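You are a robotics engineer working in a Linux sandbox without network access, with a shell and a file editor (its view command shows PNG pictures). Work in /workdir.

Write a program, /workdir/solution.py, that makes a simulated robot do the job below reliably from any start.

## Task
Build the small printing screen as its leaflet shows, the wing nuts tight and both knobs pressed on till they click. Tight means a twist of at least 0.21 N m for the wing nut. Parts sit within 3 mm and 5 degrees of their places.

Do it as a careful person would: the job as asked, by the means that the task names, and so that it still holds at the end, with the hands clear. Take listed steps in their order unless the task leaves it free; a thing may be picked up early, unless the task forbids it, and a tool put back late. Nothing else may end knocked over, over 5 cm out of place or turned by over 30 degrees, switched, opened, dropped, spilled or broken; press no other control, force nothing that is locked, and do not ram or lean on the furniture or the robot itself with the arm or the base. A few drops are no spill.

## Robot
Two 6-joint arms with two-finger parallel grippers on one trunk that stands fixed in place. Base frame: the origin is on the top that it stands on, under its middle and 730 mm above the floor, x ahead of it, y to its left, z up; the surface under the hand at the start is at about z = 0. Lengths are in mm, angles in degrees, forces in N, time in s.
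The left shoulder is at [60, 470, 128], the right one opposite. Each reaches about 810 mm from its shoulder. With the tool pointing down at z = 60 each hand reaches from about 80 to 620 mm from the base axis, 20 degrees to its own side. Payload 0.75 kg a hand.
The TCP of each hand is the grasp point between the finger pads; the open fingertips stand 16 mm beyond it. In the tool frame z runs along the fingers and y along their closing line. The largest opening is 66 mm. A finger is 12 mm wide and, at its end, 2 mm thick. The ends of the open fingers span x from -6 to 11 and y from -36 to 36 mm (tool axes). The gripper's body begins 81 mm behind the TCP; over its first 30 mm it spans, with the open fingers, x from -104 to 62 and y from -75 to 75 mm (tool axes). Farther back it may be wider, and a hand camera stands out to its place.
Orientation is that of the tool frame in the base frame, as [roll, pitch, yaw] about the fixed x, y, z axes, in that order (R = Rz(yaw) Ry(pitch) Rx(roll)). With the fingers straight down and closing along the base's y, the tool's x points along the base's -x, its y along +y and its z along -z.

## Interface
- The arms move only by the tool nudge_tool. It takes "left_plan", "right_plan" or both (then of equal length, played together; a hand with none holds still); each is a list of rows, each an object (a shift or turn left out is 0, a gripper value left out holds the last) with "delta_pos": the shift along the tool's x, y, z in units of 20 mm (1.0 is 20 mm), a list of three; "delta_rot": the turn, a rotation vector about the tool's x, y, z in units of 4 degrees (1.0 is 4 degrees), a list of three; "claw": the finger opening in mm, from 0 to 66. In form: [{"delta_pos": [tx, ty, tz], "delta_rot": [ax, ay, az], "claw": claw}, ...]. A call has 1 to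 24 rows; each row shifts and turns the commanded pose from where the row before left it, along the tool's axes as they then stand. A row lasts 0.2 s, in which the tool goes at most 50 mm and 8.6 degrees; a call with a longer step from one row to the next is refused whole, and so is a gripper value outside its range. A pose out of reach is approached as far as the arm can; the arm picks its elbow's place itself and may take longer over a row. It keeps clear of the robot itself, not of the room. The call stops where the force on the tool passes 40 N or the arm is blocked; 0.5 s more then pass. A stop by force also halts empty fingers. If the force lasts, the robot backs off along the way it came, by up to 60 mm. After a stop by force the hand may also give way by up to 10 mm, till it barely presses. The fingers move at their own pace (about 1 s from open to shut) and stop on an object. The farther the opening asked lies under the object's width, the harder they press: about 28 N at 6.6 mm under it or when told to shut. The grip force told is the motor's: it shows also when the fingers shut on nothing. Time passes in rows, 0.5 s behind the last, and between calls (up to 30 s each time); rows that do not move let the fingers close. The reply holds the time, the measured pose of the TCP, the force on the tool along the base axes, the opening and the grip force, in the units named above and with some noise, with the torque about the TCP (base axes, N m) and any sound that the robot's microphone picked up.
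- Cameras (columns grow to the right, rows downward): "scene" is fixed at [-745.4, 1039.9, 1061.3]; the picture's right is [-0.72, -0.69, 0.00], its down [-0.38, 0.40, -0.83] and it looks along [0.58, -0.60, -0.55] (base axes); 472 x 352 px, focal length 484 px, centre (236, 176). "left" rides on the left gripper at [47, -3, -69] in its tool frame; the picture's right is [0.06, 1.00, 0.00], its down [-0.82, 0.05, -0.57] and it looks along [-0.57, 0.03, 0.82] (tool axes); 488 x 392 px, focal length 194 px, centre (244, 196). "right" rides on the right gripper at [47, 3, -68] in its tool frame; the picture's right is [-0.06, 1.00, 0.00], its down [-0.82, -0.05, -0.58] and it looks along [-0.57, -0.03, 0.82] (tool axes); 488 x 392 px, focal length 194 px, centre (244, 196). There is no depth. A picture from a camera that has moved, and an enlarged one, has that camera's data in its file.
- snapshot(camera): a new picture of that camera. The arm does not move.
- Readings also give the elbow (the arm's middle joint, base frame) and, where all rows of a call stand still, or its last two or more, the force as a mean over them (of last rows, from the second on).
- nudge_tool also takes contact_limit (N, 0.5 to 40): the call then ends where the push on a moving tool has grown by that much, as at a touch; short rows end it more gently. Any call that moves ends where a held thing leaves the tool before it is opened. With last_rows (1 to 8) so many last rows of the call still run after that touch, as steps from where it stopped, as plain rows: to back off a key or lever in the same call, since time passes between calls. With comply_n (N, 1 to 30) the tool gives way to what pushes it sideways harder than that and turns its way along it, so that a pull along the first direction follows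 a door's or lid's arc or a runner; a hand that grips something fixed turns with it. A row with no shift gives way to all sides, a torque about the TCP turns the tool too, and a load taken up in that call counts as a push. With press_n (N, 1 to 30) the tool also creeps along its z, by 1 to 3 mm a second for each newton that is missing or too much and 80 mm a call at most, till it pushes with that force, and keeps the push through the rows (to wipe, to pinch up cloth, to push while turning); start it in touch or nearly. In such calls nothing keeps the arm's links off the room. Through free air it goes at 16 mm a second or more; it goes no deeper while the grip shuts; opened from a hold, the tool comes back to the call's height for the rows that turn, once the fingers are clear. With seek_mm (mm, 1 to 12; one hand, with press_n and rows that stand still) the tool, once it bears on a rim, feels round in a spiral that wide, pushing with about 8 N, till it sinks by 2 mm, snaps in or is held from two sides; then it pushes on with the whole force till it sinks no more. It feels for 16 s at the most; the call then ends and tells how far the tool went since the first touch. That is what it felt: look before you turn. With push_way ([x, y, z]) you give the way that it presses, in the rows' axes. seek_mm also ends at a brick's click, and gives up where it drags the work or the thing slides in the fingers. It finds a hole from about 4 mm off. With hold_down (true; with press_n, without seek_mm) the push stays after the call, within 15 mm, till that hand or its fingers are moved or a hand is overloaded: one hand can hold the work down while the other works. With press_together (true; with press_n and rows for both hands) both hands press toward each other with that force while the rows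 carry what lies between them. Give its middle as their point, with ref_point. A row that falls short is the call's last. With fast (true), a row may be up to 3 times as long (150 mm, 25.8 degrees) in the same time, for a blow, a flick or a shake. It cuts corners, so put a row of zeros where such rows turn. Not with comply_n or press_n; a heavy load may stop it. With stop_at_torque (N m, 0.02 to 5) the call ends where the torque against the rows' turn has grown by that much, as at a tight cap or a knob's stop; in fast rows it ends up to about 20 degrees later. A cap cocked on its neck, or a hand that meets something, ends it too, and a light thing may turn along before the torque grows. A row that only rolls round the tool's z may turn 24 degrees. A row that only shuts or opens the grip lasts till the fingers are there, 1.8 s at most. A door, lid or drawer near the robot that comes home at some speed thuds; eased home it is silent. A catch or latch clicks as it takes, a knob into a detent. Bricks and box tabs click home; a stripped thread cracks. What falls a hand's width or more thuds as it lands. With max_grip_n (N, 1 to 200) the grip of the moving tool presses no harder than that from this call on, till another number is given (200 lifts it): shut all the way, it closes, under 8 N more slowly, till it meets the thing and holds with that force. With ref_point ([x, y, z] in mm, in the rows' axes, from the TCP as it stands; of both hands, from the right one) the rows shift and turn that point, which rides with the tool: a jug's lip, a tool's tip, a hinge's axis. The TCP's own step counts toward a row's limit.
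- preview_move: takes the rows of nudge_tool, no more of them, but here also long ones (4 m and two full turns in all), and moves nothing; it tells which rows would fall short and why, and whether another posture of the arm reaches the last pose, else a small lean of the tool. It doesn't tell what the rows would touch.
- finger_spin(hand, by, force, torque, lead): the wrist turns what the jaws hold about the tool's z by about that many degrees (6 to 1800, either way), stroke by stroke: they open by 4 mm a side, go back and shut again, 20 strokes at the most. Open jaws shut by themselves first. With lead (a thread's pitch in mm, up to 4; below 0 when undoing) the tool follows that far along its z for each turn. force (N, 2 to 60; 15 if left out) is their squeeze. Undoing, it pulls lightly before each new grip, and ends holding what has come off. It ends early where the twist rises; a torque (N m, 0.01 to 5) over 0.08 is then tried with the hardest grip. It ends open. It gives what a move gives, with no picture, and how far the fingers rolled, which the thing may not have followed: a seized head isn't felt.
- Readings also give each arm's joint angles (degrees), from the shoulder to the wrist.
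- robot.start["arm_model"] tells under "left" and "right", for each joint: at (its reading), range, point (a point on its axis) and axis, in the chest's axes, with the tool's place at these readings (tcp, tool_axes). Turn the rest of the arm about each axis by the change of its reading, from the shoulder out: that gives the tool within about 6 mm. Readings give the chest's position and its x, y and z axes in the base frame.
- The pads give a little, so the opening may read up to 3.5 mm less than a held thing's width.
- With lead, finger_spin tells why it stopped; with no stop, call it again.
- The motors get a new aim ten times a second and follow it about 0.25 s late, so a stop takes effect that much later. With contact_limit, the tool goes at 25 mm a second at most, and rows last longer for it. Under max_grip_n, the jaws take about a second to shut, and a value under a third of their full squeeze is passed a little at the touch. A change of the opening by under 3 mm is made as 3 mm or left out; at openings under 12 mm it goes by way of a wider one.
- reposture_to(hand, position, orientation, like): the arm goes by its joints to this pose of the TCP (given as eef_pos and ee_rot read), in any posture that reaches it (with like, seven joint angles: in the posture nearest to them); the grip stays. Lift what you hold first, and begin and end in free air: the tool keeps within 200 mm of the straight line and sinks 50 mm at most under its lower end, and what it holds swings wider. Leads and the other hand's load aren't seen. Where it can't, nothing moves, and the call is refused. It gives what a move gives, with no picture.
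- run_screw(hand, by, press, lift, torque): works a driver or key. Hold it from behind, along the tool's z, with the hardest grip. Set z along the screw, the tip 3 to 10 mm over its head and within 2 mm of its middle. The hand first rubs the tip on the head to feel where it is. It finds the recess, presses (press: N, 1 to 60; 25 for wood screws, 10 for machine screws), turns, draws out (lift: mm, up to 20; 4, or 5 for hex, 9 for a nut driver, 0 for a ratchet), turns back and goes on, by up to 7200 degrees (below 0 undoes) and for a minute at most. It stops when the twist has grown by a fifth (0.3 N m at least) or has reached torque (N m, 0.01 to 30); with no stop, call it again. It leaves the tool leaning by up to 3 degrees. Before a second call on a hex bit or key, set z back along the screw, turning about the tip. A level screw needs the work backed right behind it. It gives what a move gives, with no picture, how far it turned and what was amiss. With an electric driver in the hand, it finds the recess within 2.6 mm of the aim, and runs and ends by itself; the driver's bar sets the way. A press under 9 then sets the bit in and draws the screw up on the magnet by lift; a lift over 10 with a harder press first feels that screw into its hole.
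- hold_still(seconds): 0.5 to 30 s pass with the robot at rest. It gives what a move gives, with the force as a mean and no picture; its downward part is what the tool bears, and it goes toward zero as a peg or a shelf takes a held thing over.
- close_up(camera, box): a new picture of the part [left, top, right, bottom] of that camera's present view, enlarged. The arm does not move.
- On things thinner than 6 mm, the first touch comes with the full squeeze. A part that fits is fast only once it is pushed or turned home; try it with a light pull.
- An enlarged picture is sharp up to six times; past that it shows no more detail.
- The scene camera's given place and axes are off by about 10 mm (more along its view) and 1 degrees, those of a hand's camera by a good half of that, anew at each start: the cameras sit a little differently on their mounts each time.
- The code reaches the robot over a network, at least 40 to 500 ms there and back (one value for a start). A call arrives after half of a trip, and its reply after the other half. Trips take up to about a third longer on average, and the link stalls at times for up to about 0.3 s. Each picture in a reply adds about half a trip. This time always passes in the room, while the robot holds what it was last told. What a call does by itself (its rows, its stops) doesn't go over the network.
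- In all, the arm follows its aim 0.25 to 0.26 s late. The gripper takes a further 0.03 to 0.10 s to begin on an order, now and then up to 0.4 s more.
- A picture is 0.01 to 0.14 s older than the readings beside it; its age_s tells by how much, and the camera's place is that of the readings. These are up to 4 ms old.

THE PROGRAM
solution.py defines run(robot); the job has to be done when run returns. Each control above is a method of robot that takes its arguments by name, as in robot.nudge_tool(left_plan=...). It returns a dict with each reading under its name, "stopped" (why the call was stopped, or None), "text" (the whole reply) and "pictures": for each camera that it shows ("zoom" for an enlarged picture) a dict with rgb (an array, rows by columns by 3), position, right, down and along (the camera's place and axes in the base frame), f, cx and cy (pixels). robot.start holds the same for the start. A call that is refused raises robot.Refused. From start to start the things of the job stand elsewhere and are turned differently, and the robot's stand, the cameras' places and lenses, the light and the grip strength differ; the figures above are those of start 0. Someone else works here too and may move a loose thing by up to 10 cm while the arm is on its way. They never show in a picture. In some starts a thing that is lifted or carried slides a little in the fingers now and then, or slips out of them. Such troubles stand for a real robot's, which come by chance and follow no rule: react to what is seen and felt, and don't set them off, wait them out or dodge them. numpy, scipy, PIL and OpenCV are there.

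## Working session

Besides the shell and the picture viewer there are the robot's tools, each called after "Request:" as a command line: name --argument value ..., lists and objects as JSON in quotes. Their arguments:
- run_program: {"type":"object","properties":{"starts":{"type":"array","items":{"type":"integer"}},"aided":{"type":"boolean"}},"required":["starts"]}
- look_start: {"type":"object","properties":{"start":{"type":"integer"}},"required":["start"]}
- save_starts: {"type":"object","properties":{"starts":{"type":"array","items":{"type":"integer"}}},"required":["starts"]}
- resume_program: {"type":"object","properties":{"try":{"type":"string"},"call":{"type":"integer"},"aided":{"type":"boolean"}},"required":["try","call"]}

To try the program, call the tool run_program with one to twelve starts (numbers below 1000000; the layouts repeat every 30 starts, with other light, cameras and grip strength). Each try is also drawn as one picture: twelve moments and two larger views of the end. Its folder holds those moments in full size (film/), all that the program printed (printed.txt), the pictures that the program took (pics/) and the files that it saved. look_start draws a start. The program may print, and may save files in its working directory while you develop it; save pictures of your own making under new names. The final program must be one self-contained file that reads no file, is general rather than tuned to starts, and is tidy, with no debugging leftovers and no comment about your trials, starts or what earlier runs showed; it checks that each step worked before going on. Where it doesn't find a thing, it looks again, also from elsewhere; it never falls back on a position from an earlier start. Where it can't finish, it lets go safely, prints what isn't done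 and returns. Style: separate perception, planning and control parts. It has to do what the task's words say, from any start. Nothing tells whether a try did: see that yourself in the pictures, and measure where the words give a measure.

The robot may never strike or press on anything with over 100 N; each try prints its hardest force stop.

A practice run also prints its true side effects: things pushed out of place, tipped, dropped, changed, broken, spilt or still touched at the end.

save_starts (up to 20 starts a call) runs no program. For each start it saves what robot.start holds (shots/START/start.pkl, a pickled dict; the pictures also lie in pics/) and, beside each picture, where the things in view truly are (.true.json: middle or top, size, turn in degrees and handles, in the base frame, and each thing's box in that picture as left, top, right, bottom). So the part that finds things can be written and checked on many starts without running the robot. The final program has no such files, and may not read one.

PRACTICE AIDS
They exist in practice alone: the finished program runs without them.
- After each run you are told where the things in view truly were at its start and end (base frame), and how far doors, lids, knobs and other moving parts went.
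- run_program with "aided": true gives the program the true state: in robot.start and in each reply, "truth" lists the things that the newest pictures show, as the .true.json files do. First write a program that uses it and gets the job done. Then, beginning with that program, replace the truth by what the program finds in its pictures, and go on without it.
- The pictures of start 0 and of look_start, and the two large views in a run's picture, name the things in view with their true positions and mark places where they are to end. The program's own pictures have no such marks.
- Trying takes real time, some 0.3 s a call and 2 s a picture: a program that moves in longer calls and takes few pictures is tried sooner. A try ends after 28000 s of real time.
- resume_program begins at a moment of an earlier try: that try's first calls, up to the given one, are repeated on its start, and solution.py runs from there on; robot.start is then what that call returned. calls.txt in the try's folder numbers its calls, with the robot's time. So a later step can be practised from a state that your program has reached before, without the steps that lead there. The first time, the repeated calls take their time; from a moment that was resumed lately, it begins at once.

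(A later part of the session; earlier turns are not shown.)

View /workdir/start0/pics/000_scene.png

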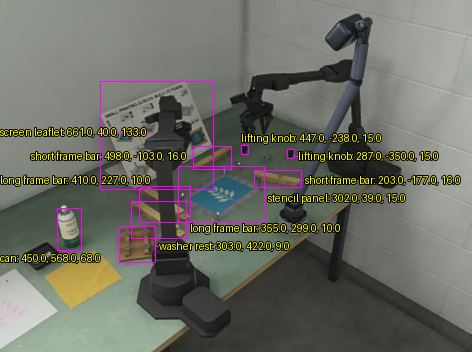

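```bash
cd /workdir; dev/n.sh 041_start0 140 720 170; ls runs/041_start0/pics | grep png | tr '\n' ' ' | cut -c1-700; grep -n "snapshot\|close_up" runs/041_start0/calls.txt | head -60 | awk '{print $1}' | cut -d: -f1 | tr '\n' ' '
```

```text
145 panel again [np.float64(0.92), np.float64(0.9), np.float64(0.91)] [0 0 -0.3 0.2 -0 0.1]
145 survey [304.7 36.2] -85.97 wall -582.0 long bar[412 224 10] long bar[357 296 11] short bar[499 -106 18] short bar[204 -179 18] knob[452 -242 15] knob[288 -354 15] was
150 transfer left long bar [357.4 296.3 10.9] tilt 0.63 -> 1 [218.9 30.1 2] 0.0 cost 1.41 leans 180.0 179.37
154 check long bar 0.94 293 [-1 0 -0.8 0 -0.3 -0.1]
159 settled 4 0.95 [-0 0.2 -0.1 -0.1 -0.3 -0.1]
160 at grip [1.1 0.5 1.2 0.2 -0 0.2]
161 gripped 27.1 27.8 [1.1 0.6 1.3 0.2 -0 0.2]
166 hold 0.85 485 [-8.7 -0.3 3 -0 0.7 0.1]
166 panel 0.95 226 [0.2 -0.3 0 -0.4 0 -0.3]
166 pins 0.0 0 [0 0 0 0 0 0]
182 settled 14 3.02 [0 -0.1 -0.2 -0.1 -0.1 -0]
183 dipped [1.8 -3.6 29.1 -0.1 -0 0]
183 hold 0.91 261 [0.2 -0 -0 0.1 0.3 -0]
183 on pins [0.5 1.3] 0.19
186 hold 0.84 482 [-0.1 0 0 -0 -0.1 -0]
186 panel 0.95 217 [-0.1 -0.2 0.2 -0.4 -0.1 -0.1]
186 pins 0.0 0 [0 0 0 0 0 0]
194 settled 6 0.76 [-0 -0.1 -0.2 -0.1 -0.2 -0.1]
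195 dipped [-0.2 0.1 29.2 -0.1 0 -0.2]
195 hold 0.88 264 [-2.5 -0.1 -0 0.2 0.1 -0]
195 on pins [1 1.3] 0.35
198 hold 0.85 480 [2.6 0.1 0.1 -0.1 0.1 -0]
198 panel 0.95 223 [0.2 0.2 -0 -0.4 -0.1 0]
198 pins 0.0 0 [0 0 0 0 0 0]
207 settled 7 0.87 [-0 -0.2 0 -0.1 -0.3 -0.1]
208 dipped [-0.1 0.4 29.3 -0.1 -0 0.1]
208 hold 0.89 264 [-2.9 -0.1 -0 0.4 0.2 -0]
208 on pins [1 1.3] 0.46
211 hold 0.85 477 [3.1 0.1 0.1 -0.4 0.1 0]
211 panel 0.95 221 [0.1 0.1 -0.1 -0.4 -0.1 -0]
211 pins 0.0 0 [0 0 0 0 0 0]
225 settled 12 0.94 [-0 0 -0.4 -0.1 -0.1 -0.1]
226 dipped [0 0.2 29.2 -0.2 -0.1 0.1]
226 hold 0.9 263 [-3 -0.1 -0 0.3 0.3 -0]
226 on pins [1 1.2] 0.38
228 SETBACK a long bar did not go on
232 hold 0.9 280 [2.3 0.2 0.2 -0.1 0.2 -0.1]
234 settled 1 0.78 [-0 0.1 -0.2 -0 -0.2 0]
235 put 1 [1.7 -1.6 0.7 -0.3 -0.3 -0] tilt 0.35
313 panel again [np.float64(0.89), np.float64(0.89), np.float64(0.92)] [0 0.1 0.1 0.5 0.1 0.4]
313 survey [305.1 36] -85.97 wall -582.0 long bar[412 224 11] long bar[348 297 11] short bar[499 -106 17] short bar[204 -179 18] knob[288 -356 15] knob[454 -244 15] washe
316 transfer left long bar [412 224.3 10.9] tilt 0.17 -> 1 [219.4 29.9 2] 0.0 cost 1.5 leans 180.0 179.83
320 check long bar 0.96 293 [-0.2 0.1 -0.9 -0.1 0.1 -0.1]
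323 settled 2 0.61 [-0 -0.1 0 0.1 -0.3 -0.1]
324 at grip [-1.1 0.5 -1.4 0.1 0.3 0.1]
325 gripped 27.1 27.9 [-1.2 0.4 -0 -0 0.2 0.1]
330 hold 0.88 496 [-1 -0.3 0.3 0.1 0 -0]
330 panel 0.96 220 [0.1 -0.5 0 -0.3 -0.1 -0.3]
330 pins 0.0 0 [0 0 0 0 0 0]
339 settled 7 1.11 [0.1 -0 -0.2 -0.1 -0.3 0]
340 dipped [0.5 -1 24.6 0.6 0.1 -0.2]
340 hold 0.94 264 [-3.6 -0.2 3.3 0.7 3.3 -0.1]
340 on pins [-14.8 1] 3.64
345 hold 0.84 486 [-1.3 0.2 0.3 -0.7 0.2 0]
345 panel 0.97 228 [-0.1 -0.8 0.2 -0.3 0 0.4]
345 pins 0.0 0 [0 0 0 0 0 0]
352 settled 5 1.26 [-0.1 -0 -0.3 -0.1 -0.1 -0.2]
353 dipped [-0 0.8 28.9 -0.2 -0.2 -0]
353 hold 0.89 268 [-1.9 -0.1 0.1 0.3 0.2 -0]
353 on pins [0.8 0.7] 0.33
356 hold 0.85 487 [2 0.1 -0.1 -0.3 0 0]
356 panel 0.95 226 [0.1 -0 -0.1 -0.3 -0.1 -0]
356 pins 0.0 0 [0 0 0 0 0 0]
359 settled 1 0.74 [-0.2 -0.3 -0.1 -0 -0.3 -0.2]
360 dipped [0.5 -1 29.3 -0.1 -0 -0]
360 hold 0.92 269 [-0.1 -0.1 0.1 0.1 0.3 0]
360 on pins [0.6 1.5] 0.14
363 hold 0.85 485 [0.3 0.1 -0.1 -0.1 -0.1 -0]
363 panel 0.95 227 [0 -0.1 0 -0.3 -0.1 0]
363 pins 0.0 0 [0 0 0 0 0 0]
372 settled 7 0.86 [0 -0 -0.2 -0.1 -0.1 -0.1]
373 dipped [0.6 -0.6 29.3 -0.2 0.1 0.1]
373 hold 0.9 265 [-2.3 -0 0.2 0.1 0.3 0]
373 on pins [0.8 1.4] 0.2
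375 SETBACK a long bar did not go on
379 hold 0.91 272 [1.8 0.1 0 0.2 0.2 -0.1]
382 settled 2 0.54 [0 0.1 -0.4 -0.1 -0 0.1]
383 put 1 [-2.1 0.4 0.7 -0.1 -0.2 0.4] tilt 0.38
422 view blocked a pose is out of reach
460 panel again [np.float64(0.92), np.float64(0.9), np.float64(0.91)] [-0.4 0.2 -0.6 0.6 0.1 0.2]
460 survey [304.9 34.7] -85.73 wall -584.0 long bar[409 223 8] long bar[349 297 9] short bar[499 -106 17] short bar[204 -180 18] knob[450 -240 15] knob[286 -354 15] washe
465 transfer left long bar [349 296.8 9.1] tilt 1.45 -> 1 [219.2 28.3 2] 0.0 cost 4.56 leans 180.0 178.55
469 check long bar 0.95 290 [-0.6 0.2 1.1 0.4 0.1 -0]
473 settled 3 0.89 [-0.1 -0 -0.2 -0.1 -0.1 0]
474 at grip [0.5 -0.5 -0.4 0.1 -0.2 -0.2]
475 gripped 27.1 27.7 [0.7 -0.6 0.4 0 -0.4 -0.2]
480 hold 0.85 486 [0.2 -0.2 0.4 0.1 -0.2 0.2]
480 panel 0.95 219 [0.5 -0.3 0.3 -0.2 0 -0.1]
480 pins 0.0 0 [0 0 0 0 0 0]
484 settled 2 0.39 [-0 0 -0.5 -0.1 0.2 -0]
485 dipped [-0.4 0.7 23.6 0.3 0.1 -0]
485 hold 0.9 262 [-0.1 -0.1 0 0.3 -0 0]
485 on pins [-5.3 -4] 0.49
487 slid 12.5 [0.7 -0.8 14.3 -0 -0 0.2]
488 slid -1 [1.6 -1.7 2 -0.3 -0.1 0.1]
488 hold 0.97 264 [-0.4 -0 -0 0.1 0.1 -0]
488 seated [2.5 1.5]
493 panel 0.91 235 [-0.8 -0.8 1.1 0 0.3 0.2]
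493 check long bar 0.93 277 [0.1 -0.9 -0.7 -0.1 -0.1 0]
493 sits True 0.92 [-0.4 -1] 0.23
493 transfer left long bar [408.6 223.4 7.9] tilt 0.47 -> 0 [390.4 40.2 2.7] 0.28 cost 5.3 leans 180.0 179.8
499 check long bar 0.96 290 [-1.1 0.1 1.9 0.1 -0 -0.1]
502 settled 2 0.35 [0.2 0.1 -0.2 -0.2 -0.3 0.3]
503 at grip [-0.1 0.1 1.4 0.1 0.1 -0.1]
504 gripped 27.1 28.1 [-0.3 0.4 1.5 0.2 0.2 -0]
509 hold 0.89 486 [-0.6 -0.3 0.1 -0.1 0.1 -0.2]
509 panel 0.87 170 [-0.2 0.5 -0.1 -0.1 -0.2 0.1]
509 pins 0.0 0 [0 0 0 0 0 0]
519 settled 8 1.24 [-0 -0.1 -0.2 -0.2 -0.2 -0]
520 dipped [-1.1 0.3 21.2 0.7 0.4 -0.1]
520 hold 0.93 268 [-3 -0.1 -0.1 0.2 -0 0]
520 on pins [-5.5 -8.3] 0.72
522 slid 12.5 [-1.4 -4 18.3 -0.5 -0.3 -0.2]
523 slid -1 [-0.2 -6.5 18.5 -1.5 -1.2 -0.3]
523 hold 0.94 270 [0.2 0 0.5 0 1.6 -0]
523 seated [17.9 18]
525 slid 12.5 [-1.3 -3.2 13.7 -0.4 -0.4 -0.1]
526 slid -1 [-1.6 -3.2 1.3 -0.6 0.1 0]
526 hold 0.95 263 [2.2 -0 0 0.1 0.4 -0]
526 seated [0.8 1.6]
531 panel 0.87 176 [1.4 1.2 0.4 -0.1 0.3 0.1]
531 check long bar 0.94 287 [-0.1 0.6 0.6 -0.2 -0.2 -0]
531 sits True 0.66 [1 0.3] 0.3
537 transfer right short bar [204.2 -179.5 18] tilt 0.74 -> 0 [315.2 -80.2 2.5] 0.36 cost 2.72 leans 180.0 179.04
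541 check short bar 0.89 310 [-0.8 -0.5 -0.5 -0.2 0.1 0]
544 settled 2 0.28 [-0.1 0.1 -0.1 0 -0.2 -0.1]
545 at grip [-0.3 -1 -0.7 -0.2 0.1 -0.1]
546 gripped 27.0 27.9 [-0.3 -0.9 -0.5 -0.1 0.1 -0.2]
552 hold 0.84 580 [-0 0.6 5 -0.2 -0.1 0.2]
552 panel 0.96 116 [-0.3 -1.4 0.9 0.1 0.1 0.1]
552 pins 0.0 0 [0 0 0 0 0 0]
559 settled 5 0.86 [-0.1 -0.1 -0.1 -0 -0.1 -0.1]
560 dipped [-1 -0.8 12.9 -0.5 0.2 -0.1]
560 hold 0.88 288 [0.2 0.1 -0.1 -0.2 0 -0.1]
560 on pins [-5.5 -4.7] 0.39
562 slid 12.5 [-0.9 1 11.3 -0 0.1 0.1]
563 slid -1 [0.6 2.4 8.7 0.8 -0.5 0.1]
563 hold 0.87 288 [0.1 -0.1 0 0.2 -0 0]
563 seated [9.6 7.7]
565 slid 12.5 [-0.7 0.9 11.7 0.4 -0 0.2]
566 slid -1 [0.4 3 9.7 1 -0.5 0.3]
566 hold 0.88 298 [0.6 0.1 -0.2 -0.2 0.5 -0]
566 seated [10 9.8]
568 slid 12.5 [1.4 1.3 12.5 0.5 -0.1 0.3]
569 slid -1 [1.2 2.2 1.8 0.7 -0.4 0.3]
569 hold 0.9 297 [0.1 0 -0.1 -0 1.5 -0]
569 seated [0.5 3.4]
574 panel 0.87 185 [0.8 0.1 0.4 -0.1 0.2 0.4]
574 check short bar 0.86 308 [-1.4 0 0.8 0.2 -0.1 0]
574 sits True 1.39 [1 0.6] 0.17
580 transfer left short bar [499.2 -106.5 17.2] tilt 0.64 -> None [370 290 0] 0.0 cost 58.54 leans 140.0 140.31
584 check short bar 0.82 289 [0.7 1.3 -1.6 0.1 0.3 0.2]
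588 settled 3 0.36 [0 0.1 -0.6 0.1 -0 -0.2]
589 at grip [-1.3 0.2 -1.7 0.4 0.4 -0.5]
590 gripped 27.1 27.9 [-1.3 0.1 0 0.2 0.3 -0.5]
596 hold 0.81 265 [-0.4 -1.7 0.1 1.1 0 0.8]
598 settled 1 0.81 [-0.1 0.1 -0.4 0.1 0 -0.2]
599 put 1 [2 -1.5 0.5 0.1 -0.4 0.1] tilt 0.47
603 transfer left short bar [368.1 291.6 16] tilt 0.0 -> 1 [295.9 149.5 2.3] 0.25 cost 2.65 leans 180.0 179.75
609 check short bar 0.89 314 [-0.6 -0.8 -0.1 0.3 -0.1 -0.1]
612 settled 2 0.49 [-0 0.1 -0.3 -0 -0.1 0]
613 at grip [-0.4 1.1 1.1 0.2 0 0]
614 gripped 27.0 27.9 [-0.8 1.1 1.1 0.1 0.1 -0]
620 hold 0.81 598 [-1.6 -0.2 0.2 -0.2 0.1 -0.2]
620 panel 0.98 125 [-0.7 0.3 0.8 -0.1 -0 -0.3]
620 pins 0.0 0 [0 0 0 0 0 0]
627 settled 5 1.16 [-0 0.2 -0.4 -0.1 0.1 -0]
628 dipped [-1.2 1.1 11.9 1 0.6 0]
628 hold 0.89 313 [0.2 0.1 -0.1 -0.3 -0.1 -0.1]
628 on pins [-6.9 -5.5] 1.33
630 slid 12.5 [0.3 -1.9 12.9 0 0.2 0.1]
631 slid -1 [1.4 -4 8.2 -0.7 -0.4 -0]
631 hold 0.88 312 [0.1 0 -0.1 0.3 -0 -0]
631 seated [8.9 7.8]
633 slid 12.5 [0.1 -2.1 14.2 -0.3 0 -0.1]
634 slid -1 [1.1 -4.1 7.6 -0.7 -0.4 -0.2]
634 hold 0.91 311 [0 0 -0.1 -0.2 0.4 -0]
634 seated [7.6 7.8]
636 slid 12.5 [1.1 -1.4 12.5 -0.2 0.1 0]
637 slid -1 [1.3 -2.1 0.9 -0.3 -0.1 0.1]
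637 hold 0.89 310 [0.1 -0 -0 0 0.1 0]
637 seated [1 0.8]
642 panel 0.9 164 [0.5 -0 0.7 -0.1 0 -0]
642 check short bar 0.88 311 [-0.5 -0.1 0.2 0.2 0 -0.1]
642 sits True 0.52 [0.1 0.2] 0.08
647 fits washer 0.89
647 inspect left washer [294 466 18.2] washer [1.3 -1.4 -0.5] 0.95
651 fits washer 0.87
651 inspect left washer [258 418 18.2] washer [2 -1.5 -0.4] 0.84
655 fits washer 0.89
655 inspect left washer [318 378 18.2] washer [-1.4 -2.7 -0.4] 0.67
659 fits washer 0.88
659 inspect left washer [352 424 18.2] washer [-0.5 -0.3 -0.5] 0.87
659 transfer left washer [260 416.5 17.9] tilt 0.84 -> 2 [210.6 142.6 22.5] 0.11 cost 0.71 leans 180.0 179.2
664 check washer 0.92 336 [-0.3 -0.1 0.4 -0.1 0.3 -0.3]
667 settled 2 0.59 [0.2 -0.1 -0.1 -0.2 -0.1 0.1]
668 at grip [-1.3 0.6 -0.8 -0 0.6 0.2]
669 gripped 20.8 28.2 [-1.4 0.2 -0.4 0.1 0.5 -0.1]
674 hold 0.9 393 [0.3 -0.3 0.1 0.4 0.4 0.1]
674 panel 0.75 308 [-0.3 0.1 1.1 -0.1 0 0.1]
674 pins 0.64 84 [0.4 0.3 -0.1 0 0 0]
678 settled 2 0.79 [0.1 0.1 -0.4 -0 0.1 0.1]
679 dipped [-1 0.7 2 0.8 0.5 0.2]
679 hold 0.73 281 [-1 0.1 0.8 0.6 4.5 -0.1]
679 on pins [-7.1] 5.34
684 panel 0.79 152 [-0.2 0.6 1.1 0.3 -0 -0.1]
684 check washer 0.91 246 [0.5 -0.8 -1 -0.3 0.3 -0.3]
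684 sits True 0.93 [-1] 0.23
684 transfer left washer [316.6 375.3 17.8] tilt 0.67 -> 1 [381.5 157.7 23.8] 0.31 cost 12.01 leans 180.0 179.08
690 check washer 0.92 346 [0 -0.1 0.3 0 0.2 0.1]
693 settled 2 1.02 [0.1 0.1 -0.1 -0.1 -0.4 -0]
694 at grip [-2.2 -0.1 -0.3 0.3 0.4 0]
695 gripped 20.8 27.9 [-2.1 -0.5 0.7 0.2 0.3 -0.1]
701 hold 0.58 376 [-0.9 -0.2 2.5 -0.2 -3.9 -0.2]
701 panel 0.87 262 [0.3 0 0.8 -0 -0.1 0]
701 pins 0.75 88 [0.1 -0 -0 -0 0 -0]
705 settled 2 0.61 [-0.1 -0.1 -0.1 0.1 -0.1 -0.2]
706 dipped [-0 0.3 5.2 0.2 0.3 0.1]
706 hold 0.67 286 [-0.1 0.2 0.3 0.6 -0.4 0.1]
706 on pins [-3.3] 0.65
710 panel 0.86 128 [0.5 0.5 1 0 -0.2 0.1]
710 check washer 0.92 239 [0.4 -0.8 -1 -0 0 -0.4]
710 sits True 0.84 [-1] 0.19
710 transfer left washer [351.5 423.7 17.7] tilt 0.87 -> 0 [401.9 -72.7 23.3] 0.22 cost 28.84 leans 158.0 157.11
716 check washer 0.99 280 [0.6 -0.3 0.6 0 0 0.1]
719 settled 2 0.23 [-0.1 0.2 -0.3 -0.1 -0.1 -0.1]
720 at grip [-0.3 -0.1 -0.1 0.2 -0.2 -0.1]
000_left.png 000_right.png 000_scene.png 009_zoom.png 014_left.png 017_left.png 021_left.png 024_left.png 028_left.png 032_left.png 035_left.png 042_left.png 045_left.png 050_zoom.png 055_right.png 058_right.png 062_right.png 066_right.png 069_right.png 076_right.png 079_right.png 083_right.png 086_right.png 093_left.png 096_left.png 100_left.png 1010_left.png 1011_zoom.png 1016_zoom.png 1020_left.png 1021_zoom.png 1030_zoom.png 1036_left.png 1037_zoom.png 103_left.png 1044_zoom.png 1048_left.png 1049_zoom.png 1057_zoom.png 1061_zoom.png 1065_zoom.png 1069_zoom.png 106_left.png 1074_zoom.png 1086_zoom.png 1096_zoom.png 1101_zoom.png 110_left.png 1110_right.png 1111_zoom.png 1123_right.png 11
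8 12 15 18 21 24 27 30 35 38 42 46 49 52 55 58 63 66 69 72 78 81 84 87 90 93 96 99 102 105 108 116 119 122 125 128 131 134 137 140 143 146 155 167 168 184 187 188 196 199 200 209 212 213 227 233 248 251 254 257 
```

```bash
cd /workdir; python3 - <<'E'
s=open('dev/rp.py').read()
s=s.replace("""    f=glob.glob(folder(run)+f'/pics/{n:03d}_*.png')[0]
""","""    fs=sorted((f for f in glob.glob(folder(run)+'/pics/*.png') if not os.path.basename(f).startswith('000_')),key=lambda f:int(os.path.basename(f).split('_')[0]))
    ns=[m for m in C if C[m][0] in('snapshot','close_up')]; f=fs[ns.index(n)-len(ns)]
""").replace("import sol, functools","import sol, functools, os")
open('dev/rp.py','w').write(s)
E
cat dev/t1.py dev/dv.py; python3 dev/build.py lib; cd dev; python3 t1.py 2>&1 | tail -30
```

```text
from rp import *
def along_bar(pictures,kind,T):
    starts=[T@shift(x=x) for x in (0,4,-4,8,-8,12,-12)]
    return [fit_model(pictures,kind.model,S,(2,6,3,2,1,4),(1.5,1,0.6,0.4)) for S in starts]
for run,ns in (('041_start0',(168,188,332,347)),('041_start1',(167,179,195,307,516)),('041_start0',(553,617))):
    ks=kept_list(run,'hold')
    for n0 in ns:
        n=min((k for k in ks if calls(run)[k][0]=='close_up'),key=lambda k:abs(k-n0)); T=kept(run,n,'hold')[2][0]
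        P=[pic(run,n-1),pic(run,n)]; P=[p.relative_to(p.tool) for p in P]; kind=SHORT_BAR if n>540 else LONG_BAR
        F=along_bar(P,kind,T); print(run,n,'x %.1f |'%T[0,3],' '.join('%.1f:%.3f'%(f.pose[0,3],f.quality) for f in F))
import sys,pickle,json,glob,time,os,subprocess
subprocess.run(['python3','/workdir/dev/build.py','lib'])
sys.path.insert(0,'/workdir/dev')
from sol import *
np.set_printoptions(precision=2,suppress=True,linewidth=200)
def load(png):
    d=json.load(open(png[:-4]+'.json')); d['rgb']=cv2.imread(png)[...,::-1]; return d
def draw(pic,items,k=2,blockers=(),gamma=.8,img=None):
    if img is None:
        img=cv2.resize((255*(pic.rgb[...,::-1]/255.)**gamma).astype(np.uint8),None,fx=k,fy=k,interpolation=cv2.INTER_CUBIC)
    for j,(m,T) in enumerate(items):
        X,al,w=edge_samples(pic,m,T,blockers)
        for p in pic.project(apply(T,X)): cv2.circle(img,tuple(int(round((v*k-.5)*16)) for v in p),14,[(0,0,255),(255,0,255),(0,255,255),(255,80,0)][j%4],-1,cv2.LINE_AA,4)
    return img
def sheet(ims,cols,out='/workdir/pics/m.png',scale=1):
    h=max(i.shape[0] for i in ims);w=max(i.shape[1] for i in ims)
    S=np.zeros((h*((len(ims)+cols-1)//cols),w*cols,3),np.uint8)
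    for k,i in enumerate(ims): S[k//cols*h:k//cols*h+i.shape[0],k%cols*w:k%cols*w+i.shape[1]]=i
    cv2.imwrite(out,cv2.resize(S,None,fx=scale,fy=scale,interpolation=cv2.INTER_AREA))
def read_pose(r,s): return pose(Rotation.from_euler('xyz',r[s+'_ee_rot'],degrees=True).as_matrix(),r[s+'_eef_pos'])
def cal_of(L,side):
    c=Calibration(side,np.eye(4),L['cals'][side][0]); c.seen_mount,c.errors=L['cals'][side][1:]; return c
def pic_of(c,d,gap):
    q=c.joints_of_picture(d); T=c.tool(q); p=Picture(d,T@c.mount(),finger_blockers(T,gap)); p.q,p.tool,p.side=q,T,c.side; return p
def survey(folder):
    L=pickle.load(open(folder+'/log.pkl','rb')); C={s:cal_of(L,s) for s in ('left','right')}
    truth={}
    for t in L['truth']:
        if 'centre' in t: truth[t['name'],tuple(t['centre'])]=t
    return [pic_of(C[s],d,g) for s,d,g in L['survey']],list(truth.values()),L
SURVEYS=sorted(glob.glob('/workdir/runs/019_start*'))+['/workdir/runs/018_start0','/workdir/runs/018_start3']
041_start0 168 x -6.6 | -6.7:0.843 -7.0:0.840 -0.8:0.890 -14.5:0.744 -0.5:0.890 -18.3:0.732 6.4:0.765
041_start0 188 x -6.5 | -6.5:0.841 -6.7:0.843 -0.8:0.904 -14.4:0.741 -0.5:0.900 -18.5:0.728 6.4:0.773
041_start0 332 x 3.5 | 3.5:0.879 -2.7:0.830 3.9:0.877 -3.0:0.831 11.0:0.758 -8.5:0.739 15.5:0.727
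041_start0 347 x -1.4 | -1.4:0.842 -1.7:0.844 4.2:0.898 -9.4:0.742 4.5:0.896 -13.4:0.736 11.2:0.771
041_start1 167 x -3.8 | -3.9:0.876 2.1:0.903 -8.2:0.850 2.2:0.903 -11.8:0.800 9.5:0.772 -16.5:0.787
041_start1 178 x -3.9 | -3.9:0.869 2.1:0.899 -8.7:0.836 2.3:0.900 -12.2:0.798 9.5:0.764 -16.2:0.784
041_start1 194 x -7.1 | -7.2:0.877 -3.7:0.868 -11.4:0.817 0.5:0.802 -15.6:0.786 2.4:0.887 -19.3:0.807
041_start1 307 x -3.7 | -3.8:0.892 1.8:0.909 -7.8:0.836 2.0:0.908 -12.1:0.795 8.7:0.786 -16.3:0.808
041_start1 516 x 2.3 | 2.3:0.910 -3.0:0.867 2.5:0.907 -3.2:0.867 9.0:0.790 -10.3:0.781 14.3:0.739
041_start0 554 x 4.0 | 4.0:0.838 -0.1:0.616 7.2:0.569 -2.6:0.556 11.5:0.579 -9.1:0.512 15.4:0.572
041_start0 622 x 2.4 | 2.5:0.813 -1.5:0.557 6.3:0.563 -5.2:0.571 9.3:0.576 -10.9:0.551 14.2:0.547
```

```bash
cd /workdir/dev; cat > t2.py <<'E'
from rp import *
ims=[]
for run,n,x in (('041_start0',168,-0.6),('041_start1',194,2.3)):
    T=kept(run,n,'hold')[2][0]; T=T@shift(x=(x-T[0,3])*np.sign(T[0,0]))
    for m in (n-1,n):
        p=pic(run,m); r=p.relative_to(p.tool); ims.append(draw(r,[(LONG_BAR.model,T)],k=1.5))
sheet(ims,2)
E
python3 t2.py
```

```text
(no output)
```

View /workdir/pics/m.png

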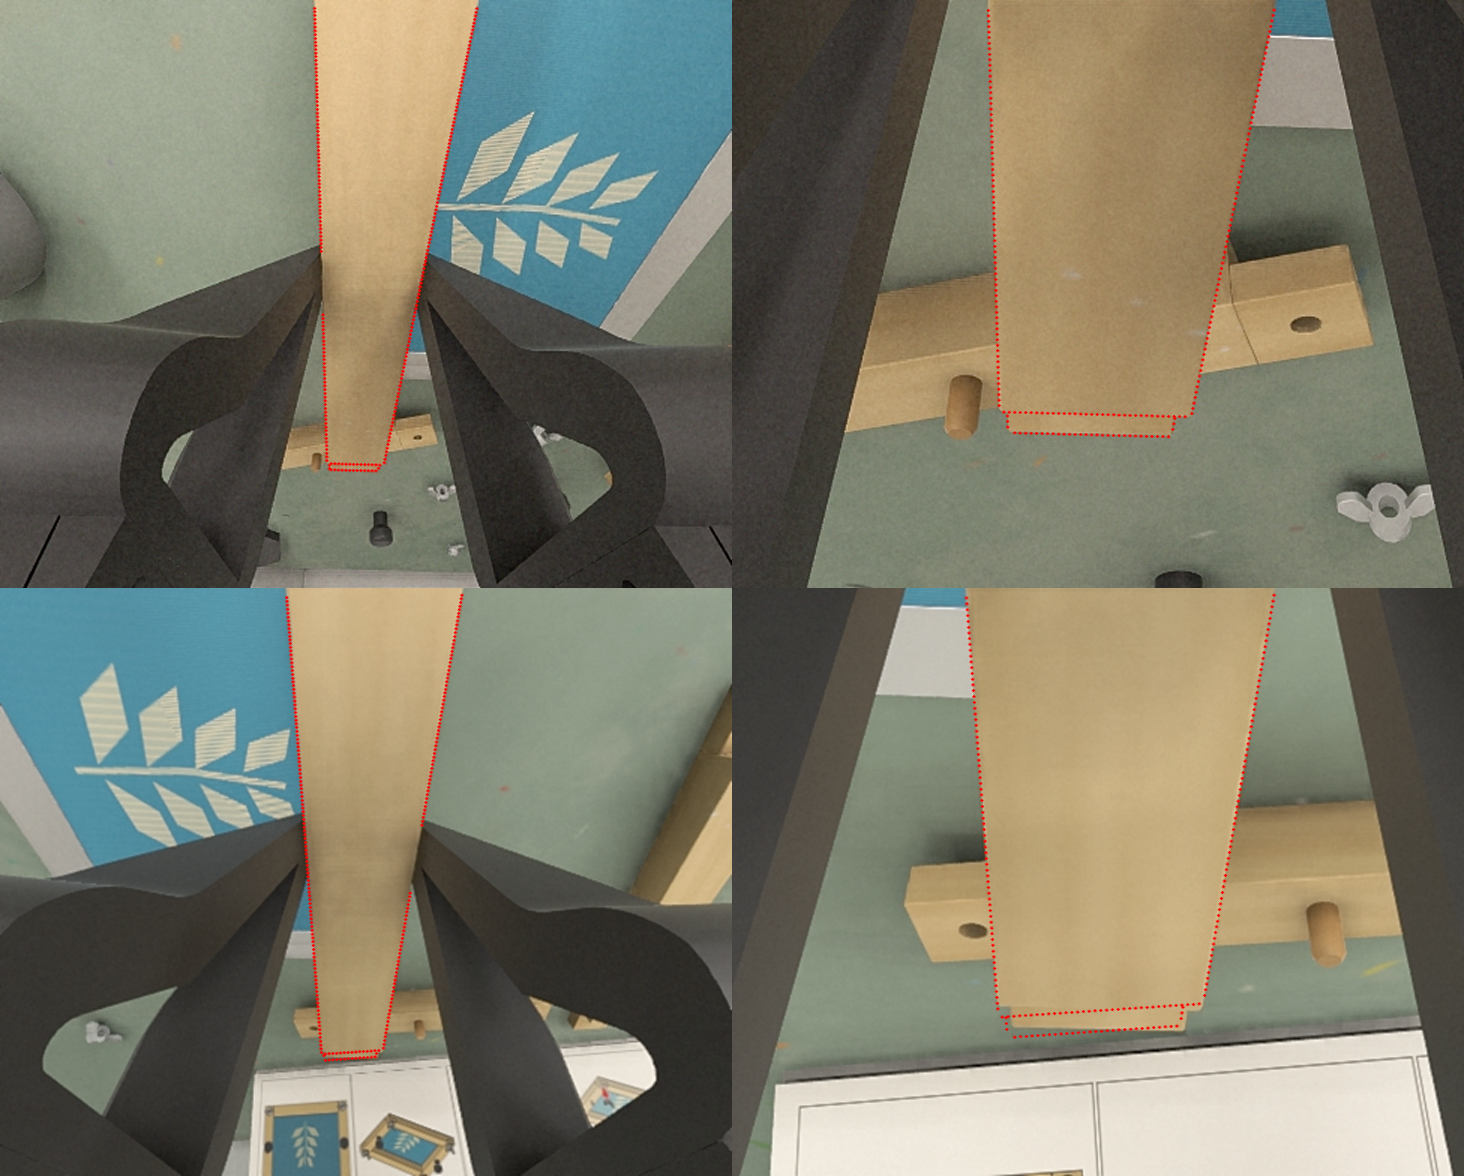

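```bash
cd /workdir; cp -r src /tmp/src_bak3; python3 - <<'E'
import sys; sys.path.insert(0,'/workdir/dev')
from ed import *
sub('b_models.py','''    """A bar whose lapped ends keep the ten millimetres above `low`."""
    pieces = [box(half - 28.9, 14, 0, BAR_HEIGHT, 0.5, crease=0.4), *extras]
''','''    """A bar whose lapped ends keep the ten millimetres above `low`; the shoulders' edges hardly show."""
    body = box(half - 28.9, 14, 0, BAR_HEIGHT, 0.5, crease=0.4)
    body.edges = [edge for edge in body.edges if edge[0][1] == edge[1][1]]
    pieces = [body, *extras]
''')
E
cd dev; cat > t1.py <<'E'
from rp import *
def along_bar(pictures,kind,T):
    P=squared(kind,T)
    starts=[P@shift(x=x) for x in (0,5,-5,10,-10)]
    return [fit_model(pictures,kind.model,S,(1,6,1.5,6,1,4),(5,3,2,1.2,0.7,0.4),P) for S in starts]
for run,ns in (('041_start0',(168,188,332,347,482,511)),('041_start1',(167,179,195,307,516)),('041_start0',(553,617))):
    ks=kept_list(run,'hold')
    for n0 in ns:
        n=min((k for k in ks if calls(run)[k][0]=='close_up'),key=lambda k:abs(k-n0)); T=kept(run,n,'hold')[2][0]
        P=[pic(run,n-1),pic(run,n)]; P=[p.relative_to(p.tool) for p in P]; kind=SHORT_BAR if n>540 else LONG_BAR
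        F=along_bar(P,kind,T); b=max(F,key=lambda f:f.quality); print(run,n,'x %.1f |'%T[0,3],' '.join('%.1f:%.3f'%(f.pose[0,3],f.quality) for f in F), pose_error(b.pose,squared(kind,b.pose)), np.sqrt(np.diag(np.linalg.inv(b.information)))[3:4])
E
python3 t1.py
```

```text
041_start0 168 x -6.6 | -0.5:0.952 -0.5:0.952 -0.5:0.952 -0.5:0.952 -0.5:0.952 [-0.   -0.27 -0.   -0.06 -0.    0.09] [0.52]
041_start0 188 x -6.5 | -0.3:0.955 -0.3:0.955 -0.3:0.955 -0.3:0.955 -0.3:0.955 [-0.   -0.27 -0.   -0.01 -0.    0.03] [0.51]
041_start0 332 x 3.5 | 3.8:0.943 3.8:0.943 3.8:0.943 3.8:0.944 3.8:0.943 [-0.   -0.31 -0.    0.17  0.   -0.01] [0.53]
041_start0 347 x -1.4 | 4.6:0.956 4.6:0.956 4.6:0.956 4.6:0.956 4.6:0.956 [-0.   -0.3  -0.    0.07 -0.   -0.13] [0.53]
041_start0 482 x 22.7 | 22.9:0.918 22.9:0.918 22.9:0.918 22.9:0.918 22.9:0.918 [ 0.   -0.22 -0.    0.06  0.    0.2 ] [0.44]
041_start0 511 x -16.8 | -16.5:0.963 -16.5:0.963 -16.5:0.963 -16.5:0.963 -16.5:0.965 [ 0.   -0.29 -0.   -0.03  0.   -0.18] [0.56]
041_start1 167 x -3.8 | -9.2:0.855 -9.2:0.857 -9.3:0.856 2.4:0.946 -9.2:0.856 [-0.    0.16 -0.    0.04  0.   -0.31] [0.49]
041_start1 178 x -3.9 | -10.2:0.865 -10.2:0.865 -10.2:0.864 2.5:0.949 -10.2:0.864 [-0.    0.15 -0.    0.06 -0.   -0.29] [0.48]
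041_start1 194 x -7.1 | -7.9:0.857 -7.9:0.855 -7.9:0.857 -7.9:0.856 -7.9:0.857 [-0.    0.08 -0.    0.47 -0.   -0.29] [0.74]
041_start1 307 x -3.7 | -5.7:0.882 -5.7:0.881 -5.7:0.880 -5.6:0.881 -5.7:0.881 [-0.    0.12 -0.    0.43  0.   -0.38] [0.7]
041_start1 516 x 2.3 | 2.7:0.961 2.7:0.961 2.7:0.961 2.7:0.961 2.7:0.961 [ 0.   -0.07 -0.    0.16 -0.    0.22] [0.48]
041_start0 554 x 4.0 | 4.1:0.860 4.1:0.859 4.1:0.861 -0.1:0.659 14.3:0.634 [-0.    0.6  -0.   -0.16 -0.    0.2 ] [0.23]
041_start0 622 x 2.4 | 2.5:0.839 2.5:0.839 2.5:0.839 -10.9:0.591 7.9:0.630 [ 0.   -0.16 -0.   -0.17 -0.   -0.16] [0.16]
```

```bash
cd /workdir; python3 - <<'E'
import sys; sys.path.insert(0,'/workdir/dev')
from ed import *
s=open('src/e_stock.py').read()
s=s.replace('''def cells_of_part(''','''def fit_in_fingers(pictures, kind, held):
    """Where a part sits between the fingers, given where it was last; all poses are in the tool's frame."""
    search, prior = (5, 3, 2, 1.2, 0.7, 0.4), squared(kind, held)
    spread = (1 if kind in BARS else 2, 6, 2 if kind in BARS else 3, 4, 1, 4)
    fit = fit_model(pictures, kind.model, held, spread, search, prior)
    if fit.quality < 0.62:
        slides = [shift(x, 0, z) @ prior for x, z in ((7, 0), (-7, 0), (0, 6), (0, -5))]
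        slides += [pose(rot_y(turn)) @ prior for turn in ((-8, 8) if kind in BARS else (-25, 25))]
        again = best_fit(pictures, kind.model, slides, (3, 12, 4, 6, 1, 5), search)
        fit = again if again.quality > fit.quality + 0.08 else fit
    if kind in BARS:
        back = (held[:3, 3] - fit.pose[:3, 3]) @ fit.pose[:3, 0]
        fits = {x: fit_model(pictures, kind.model, squared(kind, fit.pose) @ shift(x=back + x), spread, (1.5, 1, 0.6, 0.4))
                for x in range(-15, 16, 3)}
        fit = fits[max(fits, key=lambda x: fits[x].quality - 0.001 * abs(x))]
    return fit


def cells_of_part(''')
open('src/e_stock.py','w').write(s)
method('i_skills.py','measure_hold','''
    def measure_hold(self, pictures):
        """Fits where the part sits between the fingers."""
        fit = fit_in_fingers([picture.relative_to(picture.tool) for picture in pictures], self.part.kind, self.held)
        keep('hold', pictures[-1].relative_to(pictures[-1].tool), (self.part.kind.model, fit.pose))
        note('hold', fit.quality, fit.count, pose_error(fit.pose, self.held))
        if fit.quality > 0.35:
            self.held = fit.pose
        return fit.quality > 0.35
''')
E
cd dev; cat > t1.py <<'E'
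from rp import *
for run,ns in (('041_start0',(168,188,332,347,482,511)),('041_start1',(167,179,195,307,516)),('041_start0',(553,617))):
    ks=kept_list(run,'hold')
    for n0 in ns:
        n=min((k for k in ks if calls(run)[k][0]=='close_up'),key=lambda k:abs(k-n0)); T=kept(run,n,'hold')[2][0]
        P=[pic(run,n-1),pic(run,n)]; P=[p.relative_to(p.tool) for p in P]; kind=SHORT_BAR if n>540 else LONG_BAR
        t=time.time(); b=fit_in_fingers(P,kind,T); t=time.time()-t; w=fit_in_fingers(P[:1],kind,b.pose); print(run,n,'x %.1f | %.1f %.3f'%(T[0,3],b.pose[0,3],b.quality), round(t,2),'wide only',pose_error(w.pose,b.pose),round(w.quality,2))
E
python3 t1.py
```

```text
041_start0 168 x -6.6 | -0.6 0.952 0.39 wide only [ 0.81 -0.02 -0.07 -0.   -0.1   0.03] 0.97
041_start0 188 x -6.5 | -0.4 0.954 0.25 wide only [-0.91 -0.01  0.12  0.    0.12  0.01] 0.96
041_start0 332 x 3.5 | 3.8 0.943 0.26 wide only [-0.01  0.02  0.02 -0.13  0.    0.02] 0.96
041_start0 347 x -1.4 | 4.5 0.956 0.3 wide only [ 0.29  0.03 -0.03 -0.18 -0.06  0.04] 0.96
041_start0 482 x 22.7 | 22.9 0.918 0.28 wide only [-0.21  0.03  0.02 -0.15 -0.01  0.02] 0.94
041_start0 511 x -16.8 | -16.5 0.963 0.28 wide only [-0.96 -0.    0.15 -0.09  0.12  0.02] 0.96
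041_start1 167 x -3.8 | 2.4 0.946 0.27 wide only [ 0.05 -0.04 -0.07  0.21 -0.03 -0.04] 0.95
041_start1 178 x -3.9 | 2.5 0.949 0.26 wide only [-0.83  0.    0.01  0.1   0.09 -0.04] 0.96
041_start1 194 x -7.1 | 2.4 0.940 0.27 wide only [ 0.03 -0.03 -0.04  0.22  0.01 -0.05] 0.94
041_start1 307 x -3.7 | 2.1 0.945 0.3 wide only [ 0.46  0.04 -0.02 -0.07  0.03 -0.03] 0.93
041_start1 516 x 2.3 | 2.7 0.961 0.28 wide only [-0.92  0.07  0.1  -0.12  0.13 -0.04] 0.95
041_start0 554 x 4.0 | 4.1 0.861 0.71 wide only [-0.02  0.06  0.09 -0.09  0.05 -0.04] 0.87
041_start0 622 x 2.4 | 2.5 0.840 0.37 wide only [ 0.05  0.14 -0.06 -0.22 -0.02 -0.09] 0.87
```

```bash
cd /workdir; dev/n.sh 041_start0 720 1420 150 | grep -v " fits \| inspect " | head -190
```

```text
720 at grip [-0.3 -0.1 -0.1 0.2 -0.2 -0.1]
721 gripped 20.8 27.5 [-0.3 -0 -0.1 0.2 -0.2 -0.1]
729 hold 0.94 291 [0.1 -0.3 0.3 0.6 0.3 0.5]
729 panel 0.84 146 [0.5 -0.6 1.2 0.1 0.5 -0.1]
729 pins 0.89 78 [0.1 -0.2 -0 0 0 -0]
733 settled 2 0.68 [0.1 0.2 -0.8 -0.1 0 0.1]
734 dipped [1.5 -1.8 8.4 -0.4 -0.1 0.5]
734 hold 0.9 249 [0.2 -0 -0.4 -0.5 -1.4 -0.7]
734 on pins [0.6] 2.0
740 hold 0.92 299 [-0.2 0 0.2 0.5 -2.1 0.6]
740 panel 0.85 150 [0.3 -0.1 0.9 0 0.8 -0]
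740 pins 0.87 82 [-0.1 -0.2 0.1 0 -0 -0]
749 settled 7 0.91 [-0.1 -0.1 -0.1 -0.1 -0.1 0.1]
750 dipped [0.7 -1 8.8 -0.3 -0.3 0]
750 hold 0.92 247 [0.2 -0 -0.2 -0.4 1.3 -0.3]
750 on pins [0.9] 1.42
756 hold 0.9 292 [-0.1 0 0.2 0.7 -1.7 0.2]
756 panel 0.85 169 [-0.1 -0.3 0.6 0.2 0.9 -0]
756 pins 0.86 83 [-0.1 -0.1 0 0 -0 -0]
761 settled 3 0.29 [-0.1 0 -0.3 -0.1 -0 -0.1]
762 dipped [0.4 0 9.2 -0.1 -0.2 0]
762 hold 0.96 244 [0.1 -0 -0.2 -0.4 1.7 -0.4]
762 on pins [1.2] 1.32
768 hold 0.91 300 [-0.2 0 0.2 0.6 -1.6 0.4]
768 panel 0.84 183 [0.4 -0.3 1.2 0.2 0.8 -0.1]
768 pins 0.88 81 [-0.1 -0.1 0 -0 -0 0]
779 settled 9 1.65 [-0 0 -0.3 -0.2 -0.1 -0]
780 dipped [1.2 -1 9.3 -0.1 -0.5 -0.2]
780 hold 0.89 245 [0.2 -0 -0.2 -0.3 1.1 -0.4]
780 on pins [1.3] 0.92
782 SETBACK a washer did not go on
788 hold 0.99 245 [-0.1 0 -0.1 0 -0.6 0.4]
790 settled 1 0.64 [0 0 -0.3 -0.2 0.1 0.1]
791 put 1 [2.1 -0.9 1.6 -0.2 -0.3 0.1] tilt 0.63
871 panel again [np.float64(0.79), np.float64(0.76), None] [-0.4 -0.3 -1.6 0.1 -0.7 0.2]
871 survey [307.1 34] -85.14 wall -582.0 knob[452 -242 15] knob[286 -354 15] washer[294 468 18] washer[352 426 18] wing nut[412 -450 9] wing nut[488 -
883 transfer left washer [350.6 424.2 17.4] tilt 0.75 -> 3 [231.2 -88.9 22] 0.0 cost 10.47 leans 168.0 167.33
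888 check washer 0.94 285 [-0 -0.4 0.1 -0.1 -0.1 -0.1]
892 settled 3 0.32 [-0.2 0 -0.2 -0.1 -0.1 -0.2]
893 at grip [0.7 -0.5 -0.2 0.1 -0.1 0]
894 gripped 20.8 28.1 [-0.1 -0.3 0.1 0.2 0.1 0]
900 hold 0.87 294 [-0.7 -0.2 1.1 1.1 -3.5 0.3]
900 panel 0.79 195 [0.1 -0.3 0.5 -0 0.2 -0.1]
900 pins 0.79 86 [0 0 0 -0 0 -0]
911 settled 9 1.57 [0 0.1 -0.5 -0 -0.1 -0.1]
912 dipped [0.9 -0.7 6.9 -0.2 -0 0.3]
912 hold 0.84 279 [0.3 -0 -0.5 0.3 0.5 0.3]
912 on pins [-0.7] 0.8
917 hold 0.87 283 [-0.3 0 0.4 0.6 -0.8 0.5]
917 panel 0.83 188 [-0 -0.2 0.7 -0 -0.1 0]
917 pins 0.78 85 [0.2 0 0.1 0 -0 -0]
926 settled 7 1.2 [0 0.1 -0.4 -0.1 -0.1 -0.1]
927 dipped [0.4 0.9 3.2 0.4 0.5 -0]
927 hold 0.83 254 [-0.1 -0 -0.1 -0.5 -4.9 -0.7]
927 on pins [-4.9] 5.23
931 panel 0.79 110 [0 -0.2 0.8 0 0.2 0.1]
931 check washer 0.9 208 [0.3 0 -0.2 -0.2 0 -0.5]
931 sits True 0.31 [-0.2] 0.23
931 transfer left washer [295.1 464.9 17.6] tilt 0.91 -> 0 [402.9 -75 22.5] 0.16 cost 56.14 leans 148.0 148.78
939 check washer 0.92 350 [-0.1 0.4 0.4 0.1 0.6 -0.1]
942 settled 2 0.84 [0.2 0.3 -0.3 -0.4 -0.1 0.4]
943 at grip [-0.5 0.5 -0.3 -0.1 0.2 -0.2]
944 gripped 20.8 27.8 [-1 0.8 -0.4 -0.1 0.4 0]
952 hold 0.92 391 [0.9 -0.3 -0.4 -0.1 -0.2 -0]
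952 panel 0.83 364 [0.4 2.1 -0.3 -0.2 -0 -0.2]
952 pins 0.88 101 [0.2 -0.4 0 0 -0 -0]
957 settled 3 0.68 [-0 -0 -0.3 -0.1 -0.1 -0.1]
958 dipped [0.6 -1.4 8.1 -0.1 0 -0.1]
958 hold 0.91 297 [-0 -0 0 -0 -0.1 -0.2]
958 on pins [-0.1] 0.42
962 hold 0.91 392 [-0 0 0 -0.2 -0 -0.1]
962 panel 0.78 376 [0.7 -0.9 -0.1 0 -0.1 -0.1]
962 pins 0.84 92 [0.2 -0.4 -0.1 -0 0 0]
970 settled 6 1.23 [-0.1 -0.1 -0.4 -0 -0 -0.2]
971 dipped [0.2 -0.7 8.4 -0.1 -0.2 0.2]
971 hold 0.89 297 [0.1 -0 -0.1 0.1 0.1 -0.1]
971 on pins [0.3] 0.17
977 hold 0.91 391 [0 -0 -0.1 -0.1 0.1 -0.1]
977 panel 0.81 379 [0.4 -0.2 -0.2 -0.3 -0 -0.1]
977 pins 0.81 94 [0.2 -0.4 0 0 0 -0]
984 settled 5 0.72 [-0.1 0.1 -0.5 0 -0 -0.2]
985 dipped [-0.6 -0.1 3.3 0.3 0.1 0.1]
985 hold 0.93 298 [0 0 -0.1 0 -0 -0.1]
985 on pins [-4.9] 0.16
989 panel 0.83 200 [-0 -0.3 0.4 -0.2 0.2 -0.1]
989 check washer 0.89 253 [0.3 -0.5 -0.2 -0.1 -0 -0.2]
989 sits True 0.55 [-0.2] 0.28
1010 transfer right wing nut [412 -449.6 7.6] tilt 90.39 -> None [411.4 -292.4 2.1] 18.0 cost 27.39 leans 148.0 139.61
1015 check wing nut 0.92 278 [0.4 0.1 0.3 0.3 -0.4 -0.1]
1018 settled 2 0.61 [0 0 -0.4 -0.1 0.1 0]
1019 at grip [-0 1 -0.2 -0.3 0 0.2]
1020 gripped 31.8 28.5 [-0 1 -0.1 -0.3 0 0.2]
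1026 hold 0.78 245 [0.3 0.5 0 1.1 3.1 1]
1028 settled 1 0.86 [0.1 0.1 -0.2 0.1 -0.2 0.1]
1029 put 1 [2.1 0.8 0 -0.2 -0.3 -0.2] tilt 17.7
1036 transfer right wing nut [410.6 -291.5 9.8] tilt 0.79 -> 3 [232 -88.4 25.4] 0.22 cost 13.25 leans 180.0 179.4
1041 check wing nut 0.84 306 [0.7 0.3 0 -0.7 -0.4 0.1]
1043 settled 1 0.55 [-0 -0 0.1 0.1 -0.2 0.1]
1044 at grip [0.7 0.9 0.4 0.2 -0.3 -0.4]
1045 gripped 31.8 27.9 [-0.2 1 0.5 0.1 -0.1 0.1]
1050 hold 0.8 459 [1.3 0.3 0.2 0.6 -0.4 0.1]
1050 panel 0.72 395 [-0.2 -1.3 1 -0.3 -0.7 0.2]
1050 pins 0.72 79 [0.2 -0 0 -0 0 0]
1057 settled 5 0.5 [-0 0.2 -0.3 -0.1 -0.1 -0]
1058 dipped [0.3 -0.3 5.9 -0.4 0.1 0]
1063 panel 0.86 161 [-0.4 2 0.6 0.2 0.2 -0.6]
1063 check wing nut 0.89 306 [0.2 -1.4 -0.5 -0.5 -0.7 1.1]
1063 sits True 0.4 [5.3] 0.18
1075 panel 0.79 180 [-0.2 0.6 0.4 0.5 -0.1 0.4]
1078 settled 1 0.92 [-0.1 -0.1 0 -0.1 -0.3 -0.2]
1079 press on [-0.3 -1.9 0.5 -0.5 -0.1 0.2]
1080 check wing nut 0.89 308 [0.4 -0.1 1.2 -0.4 0.1 -0.5]
1087 settled 6 2.57 [0.2 0.2 0.1 -0 -0 0.2]
1088 spin [1.2 2.9 1.3 0.2 -0.3 -0.3] height 6.42
1093 check wing nut 0.18 311 [0.1 -0.4 1 -0.3 0.1 -4]
1093 check wing nut 0.25 299 [0.9 -1.4 2 -0.3 0.3 -3.3]
1093 check wing nut 0.2 297 [-0.2 -2.1 0.3 0.1 0 3.5]
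1093 check wing nut 0.22 286 [-1.8 0.6 -1.4 0.1 -0.2 -2.4]
1093 check wing nut 0.24 286 [1.1 -1.6 2.5 0.6 0.2 2.2]
1093 check wing nut 0.23 279 [0.1 -0.6 1.1 -0.1 0.1 3.7]
1093 check wing nut 0.23 289 [-0.3 0.1 0.2 -0.4 0.1 2.4]
1093 check wing nut 0.23 297 [0.5 -1 1.2 -0.2 -0.2 -6.7]
1093 SETBACK a wing nut is not on its stud
1180 panel again [None, None, np.float64(0.83)] [0.6 -2.3 -1 -0.9 0.1 -0.5]
1180 survey [308.4 32.8] -86.03 wall -582.0 knob[288 -356 15] knob[454 -244 15] wing nut[488 -350 9] wing nut[340 -268 9] wing nut[396 -148 9]
1188 panel 0.8 179 [-1 0.2 0 0.4 -0.1 0.5]
1192 settled 2 0.77 [0.1 0.1 -0.4 -0.1 0.1 0.2]
1193 press on [-0.9 1.5 0.5 0.1 0.4 -0]
1194 check wing nut 0.2 310 [1.4 0.7 -2.6 0.3 0 -2.4]
1194 check wing nut 0.23 305 [-0.4 0.9 -0.9 0.1 -0.1 1.3]
1194 check wing nut 0.28 301 [-0.5 0.3 -0.6 -0.3 0.2 -8.6]
1194 check wing nut 0.27 293 [-0.7 0.3 -0.6 0 0.2 -5.2]
1194 check wing nut 0.21 287 [-0.6 0.1 0.7 -0.2 -0.1 -2.8]
1194 check wing nut 0.29 286 [-0.7 0.1 -0.6 0.1 0.2 -1.3]
1194 check wing nut 0.32 291 [-1.7 0.1 2.8 -1.2 -1 12.7]
1194 check wing nut 0.34 291 [-1.2 -0.1 -0.1 0.3 0.2 9.4]
1194 SETBACK a wing nut is not on its stud
1242 view blocked a pose is out of reach
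1280 panel again [np.float64(0.85), None, None] [1 -0.8 -1.3 -0.5 0.1 -0.3]
1280 survey [308.3 32.3] -85.83 wall -584.0 knob[450 -240 15] knob[286 -354 15] wing nut[340 -268 9] wing nut[488 -350 9] wing nut[396 -148 9]
1289 panel 0.81 175 [-0.7 0.5 0 0.4 -0 0.3]
1292 settled 1 0.88 [-0 0 -0.1 -0 -0.2 -0.2]
1293 press on [0.6 -1.2 0.5 -0.2 -0.1 -0]
1294 check wing nut 0.23 309 [1.6 0.1 2.7 -0.4 0.3 0.7]
1294 check wing nut 0.24 303 [1.7 0 2.9 -0.5 0.2 -4.5]
1294 check wing nut 0.24 294 [1.3 1 -1.1 -0.2 -0.1 9.1]
1294 check wing nut 0.25 295 [1.4 -0.1 2.2 0 0.1 6.3]
1294 check wing nut 0.24 293 [0.6 1 0 -0.4 -0.1 -9.5]
1294 check wing nut 0.22 285 [0.8 0.6 0.8 -0.3 -0 2]
1294 check wing nut 0.23 289 [0.9 0.5 1 0.2 -0.2 3.1]
1294 check wing nut 0.24 290 [0.4 0.9 -0.4 0.2 -0.3 -9.2]
1294 SETBACK a wing nut is not on its stud
1383 panel again [np.float64(0.74), np.float64(0.52), np.float64(0.7)] [0.7 -0.4 -0.8 -0.4 0 -0.4]
1383 survey [308.3 32.4] -85.97 wall -582.0 knob[452 -242 15] knob[286 -354 15] wing nut[490 -350 9] wing nut[342 -268 9] wing nut[398 -148 9] knob[94
1391 panel 0.83 175 [-1 0.3 0 0.4 -0.1 0.3]
1394 settled 1 0.6 [0 0 -0.1 -0.2 -0.1 -0.1]
1395 press on [0.2 -1 0.3 -0.2 0.1 0.1]
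1396 check wing nut 0.27 305 [-0.1 -0 -1.2 0.2 0 -2.9]
1396 check wing nut 0.23 299 [-1.4 -0.1 2.1 0.2 -0.4 0.5]
1396 check wing nut 0.27 297 [-0.7 -0.3 0.3 -0 0.1 -7]
1396 check wing nut 0.25 291 [-0.4 2.5 -1.1 -0.1 0 -5.6]
1396 check wing nut 0.25 288 [-0.3 -0 -0.3 -0.3 0.1 -3]
1396 check wing nut 0.27 287 [-0.2 -0.1 -1.2 0.1 0.3 -0.6]
1396 check wing nut 0.3 292 [-1.9 -0.4 3.5 -1.3 -0.8 12.5]
1396 check wing nut 0.34 292 [-0.6 -0.2 -0.5 0.1 -0.1 9.1]
1396 SETBACK a wing nut is not on its stud
```

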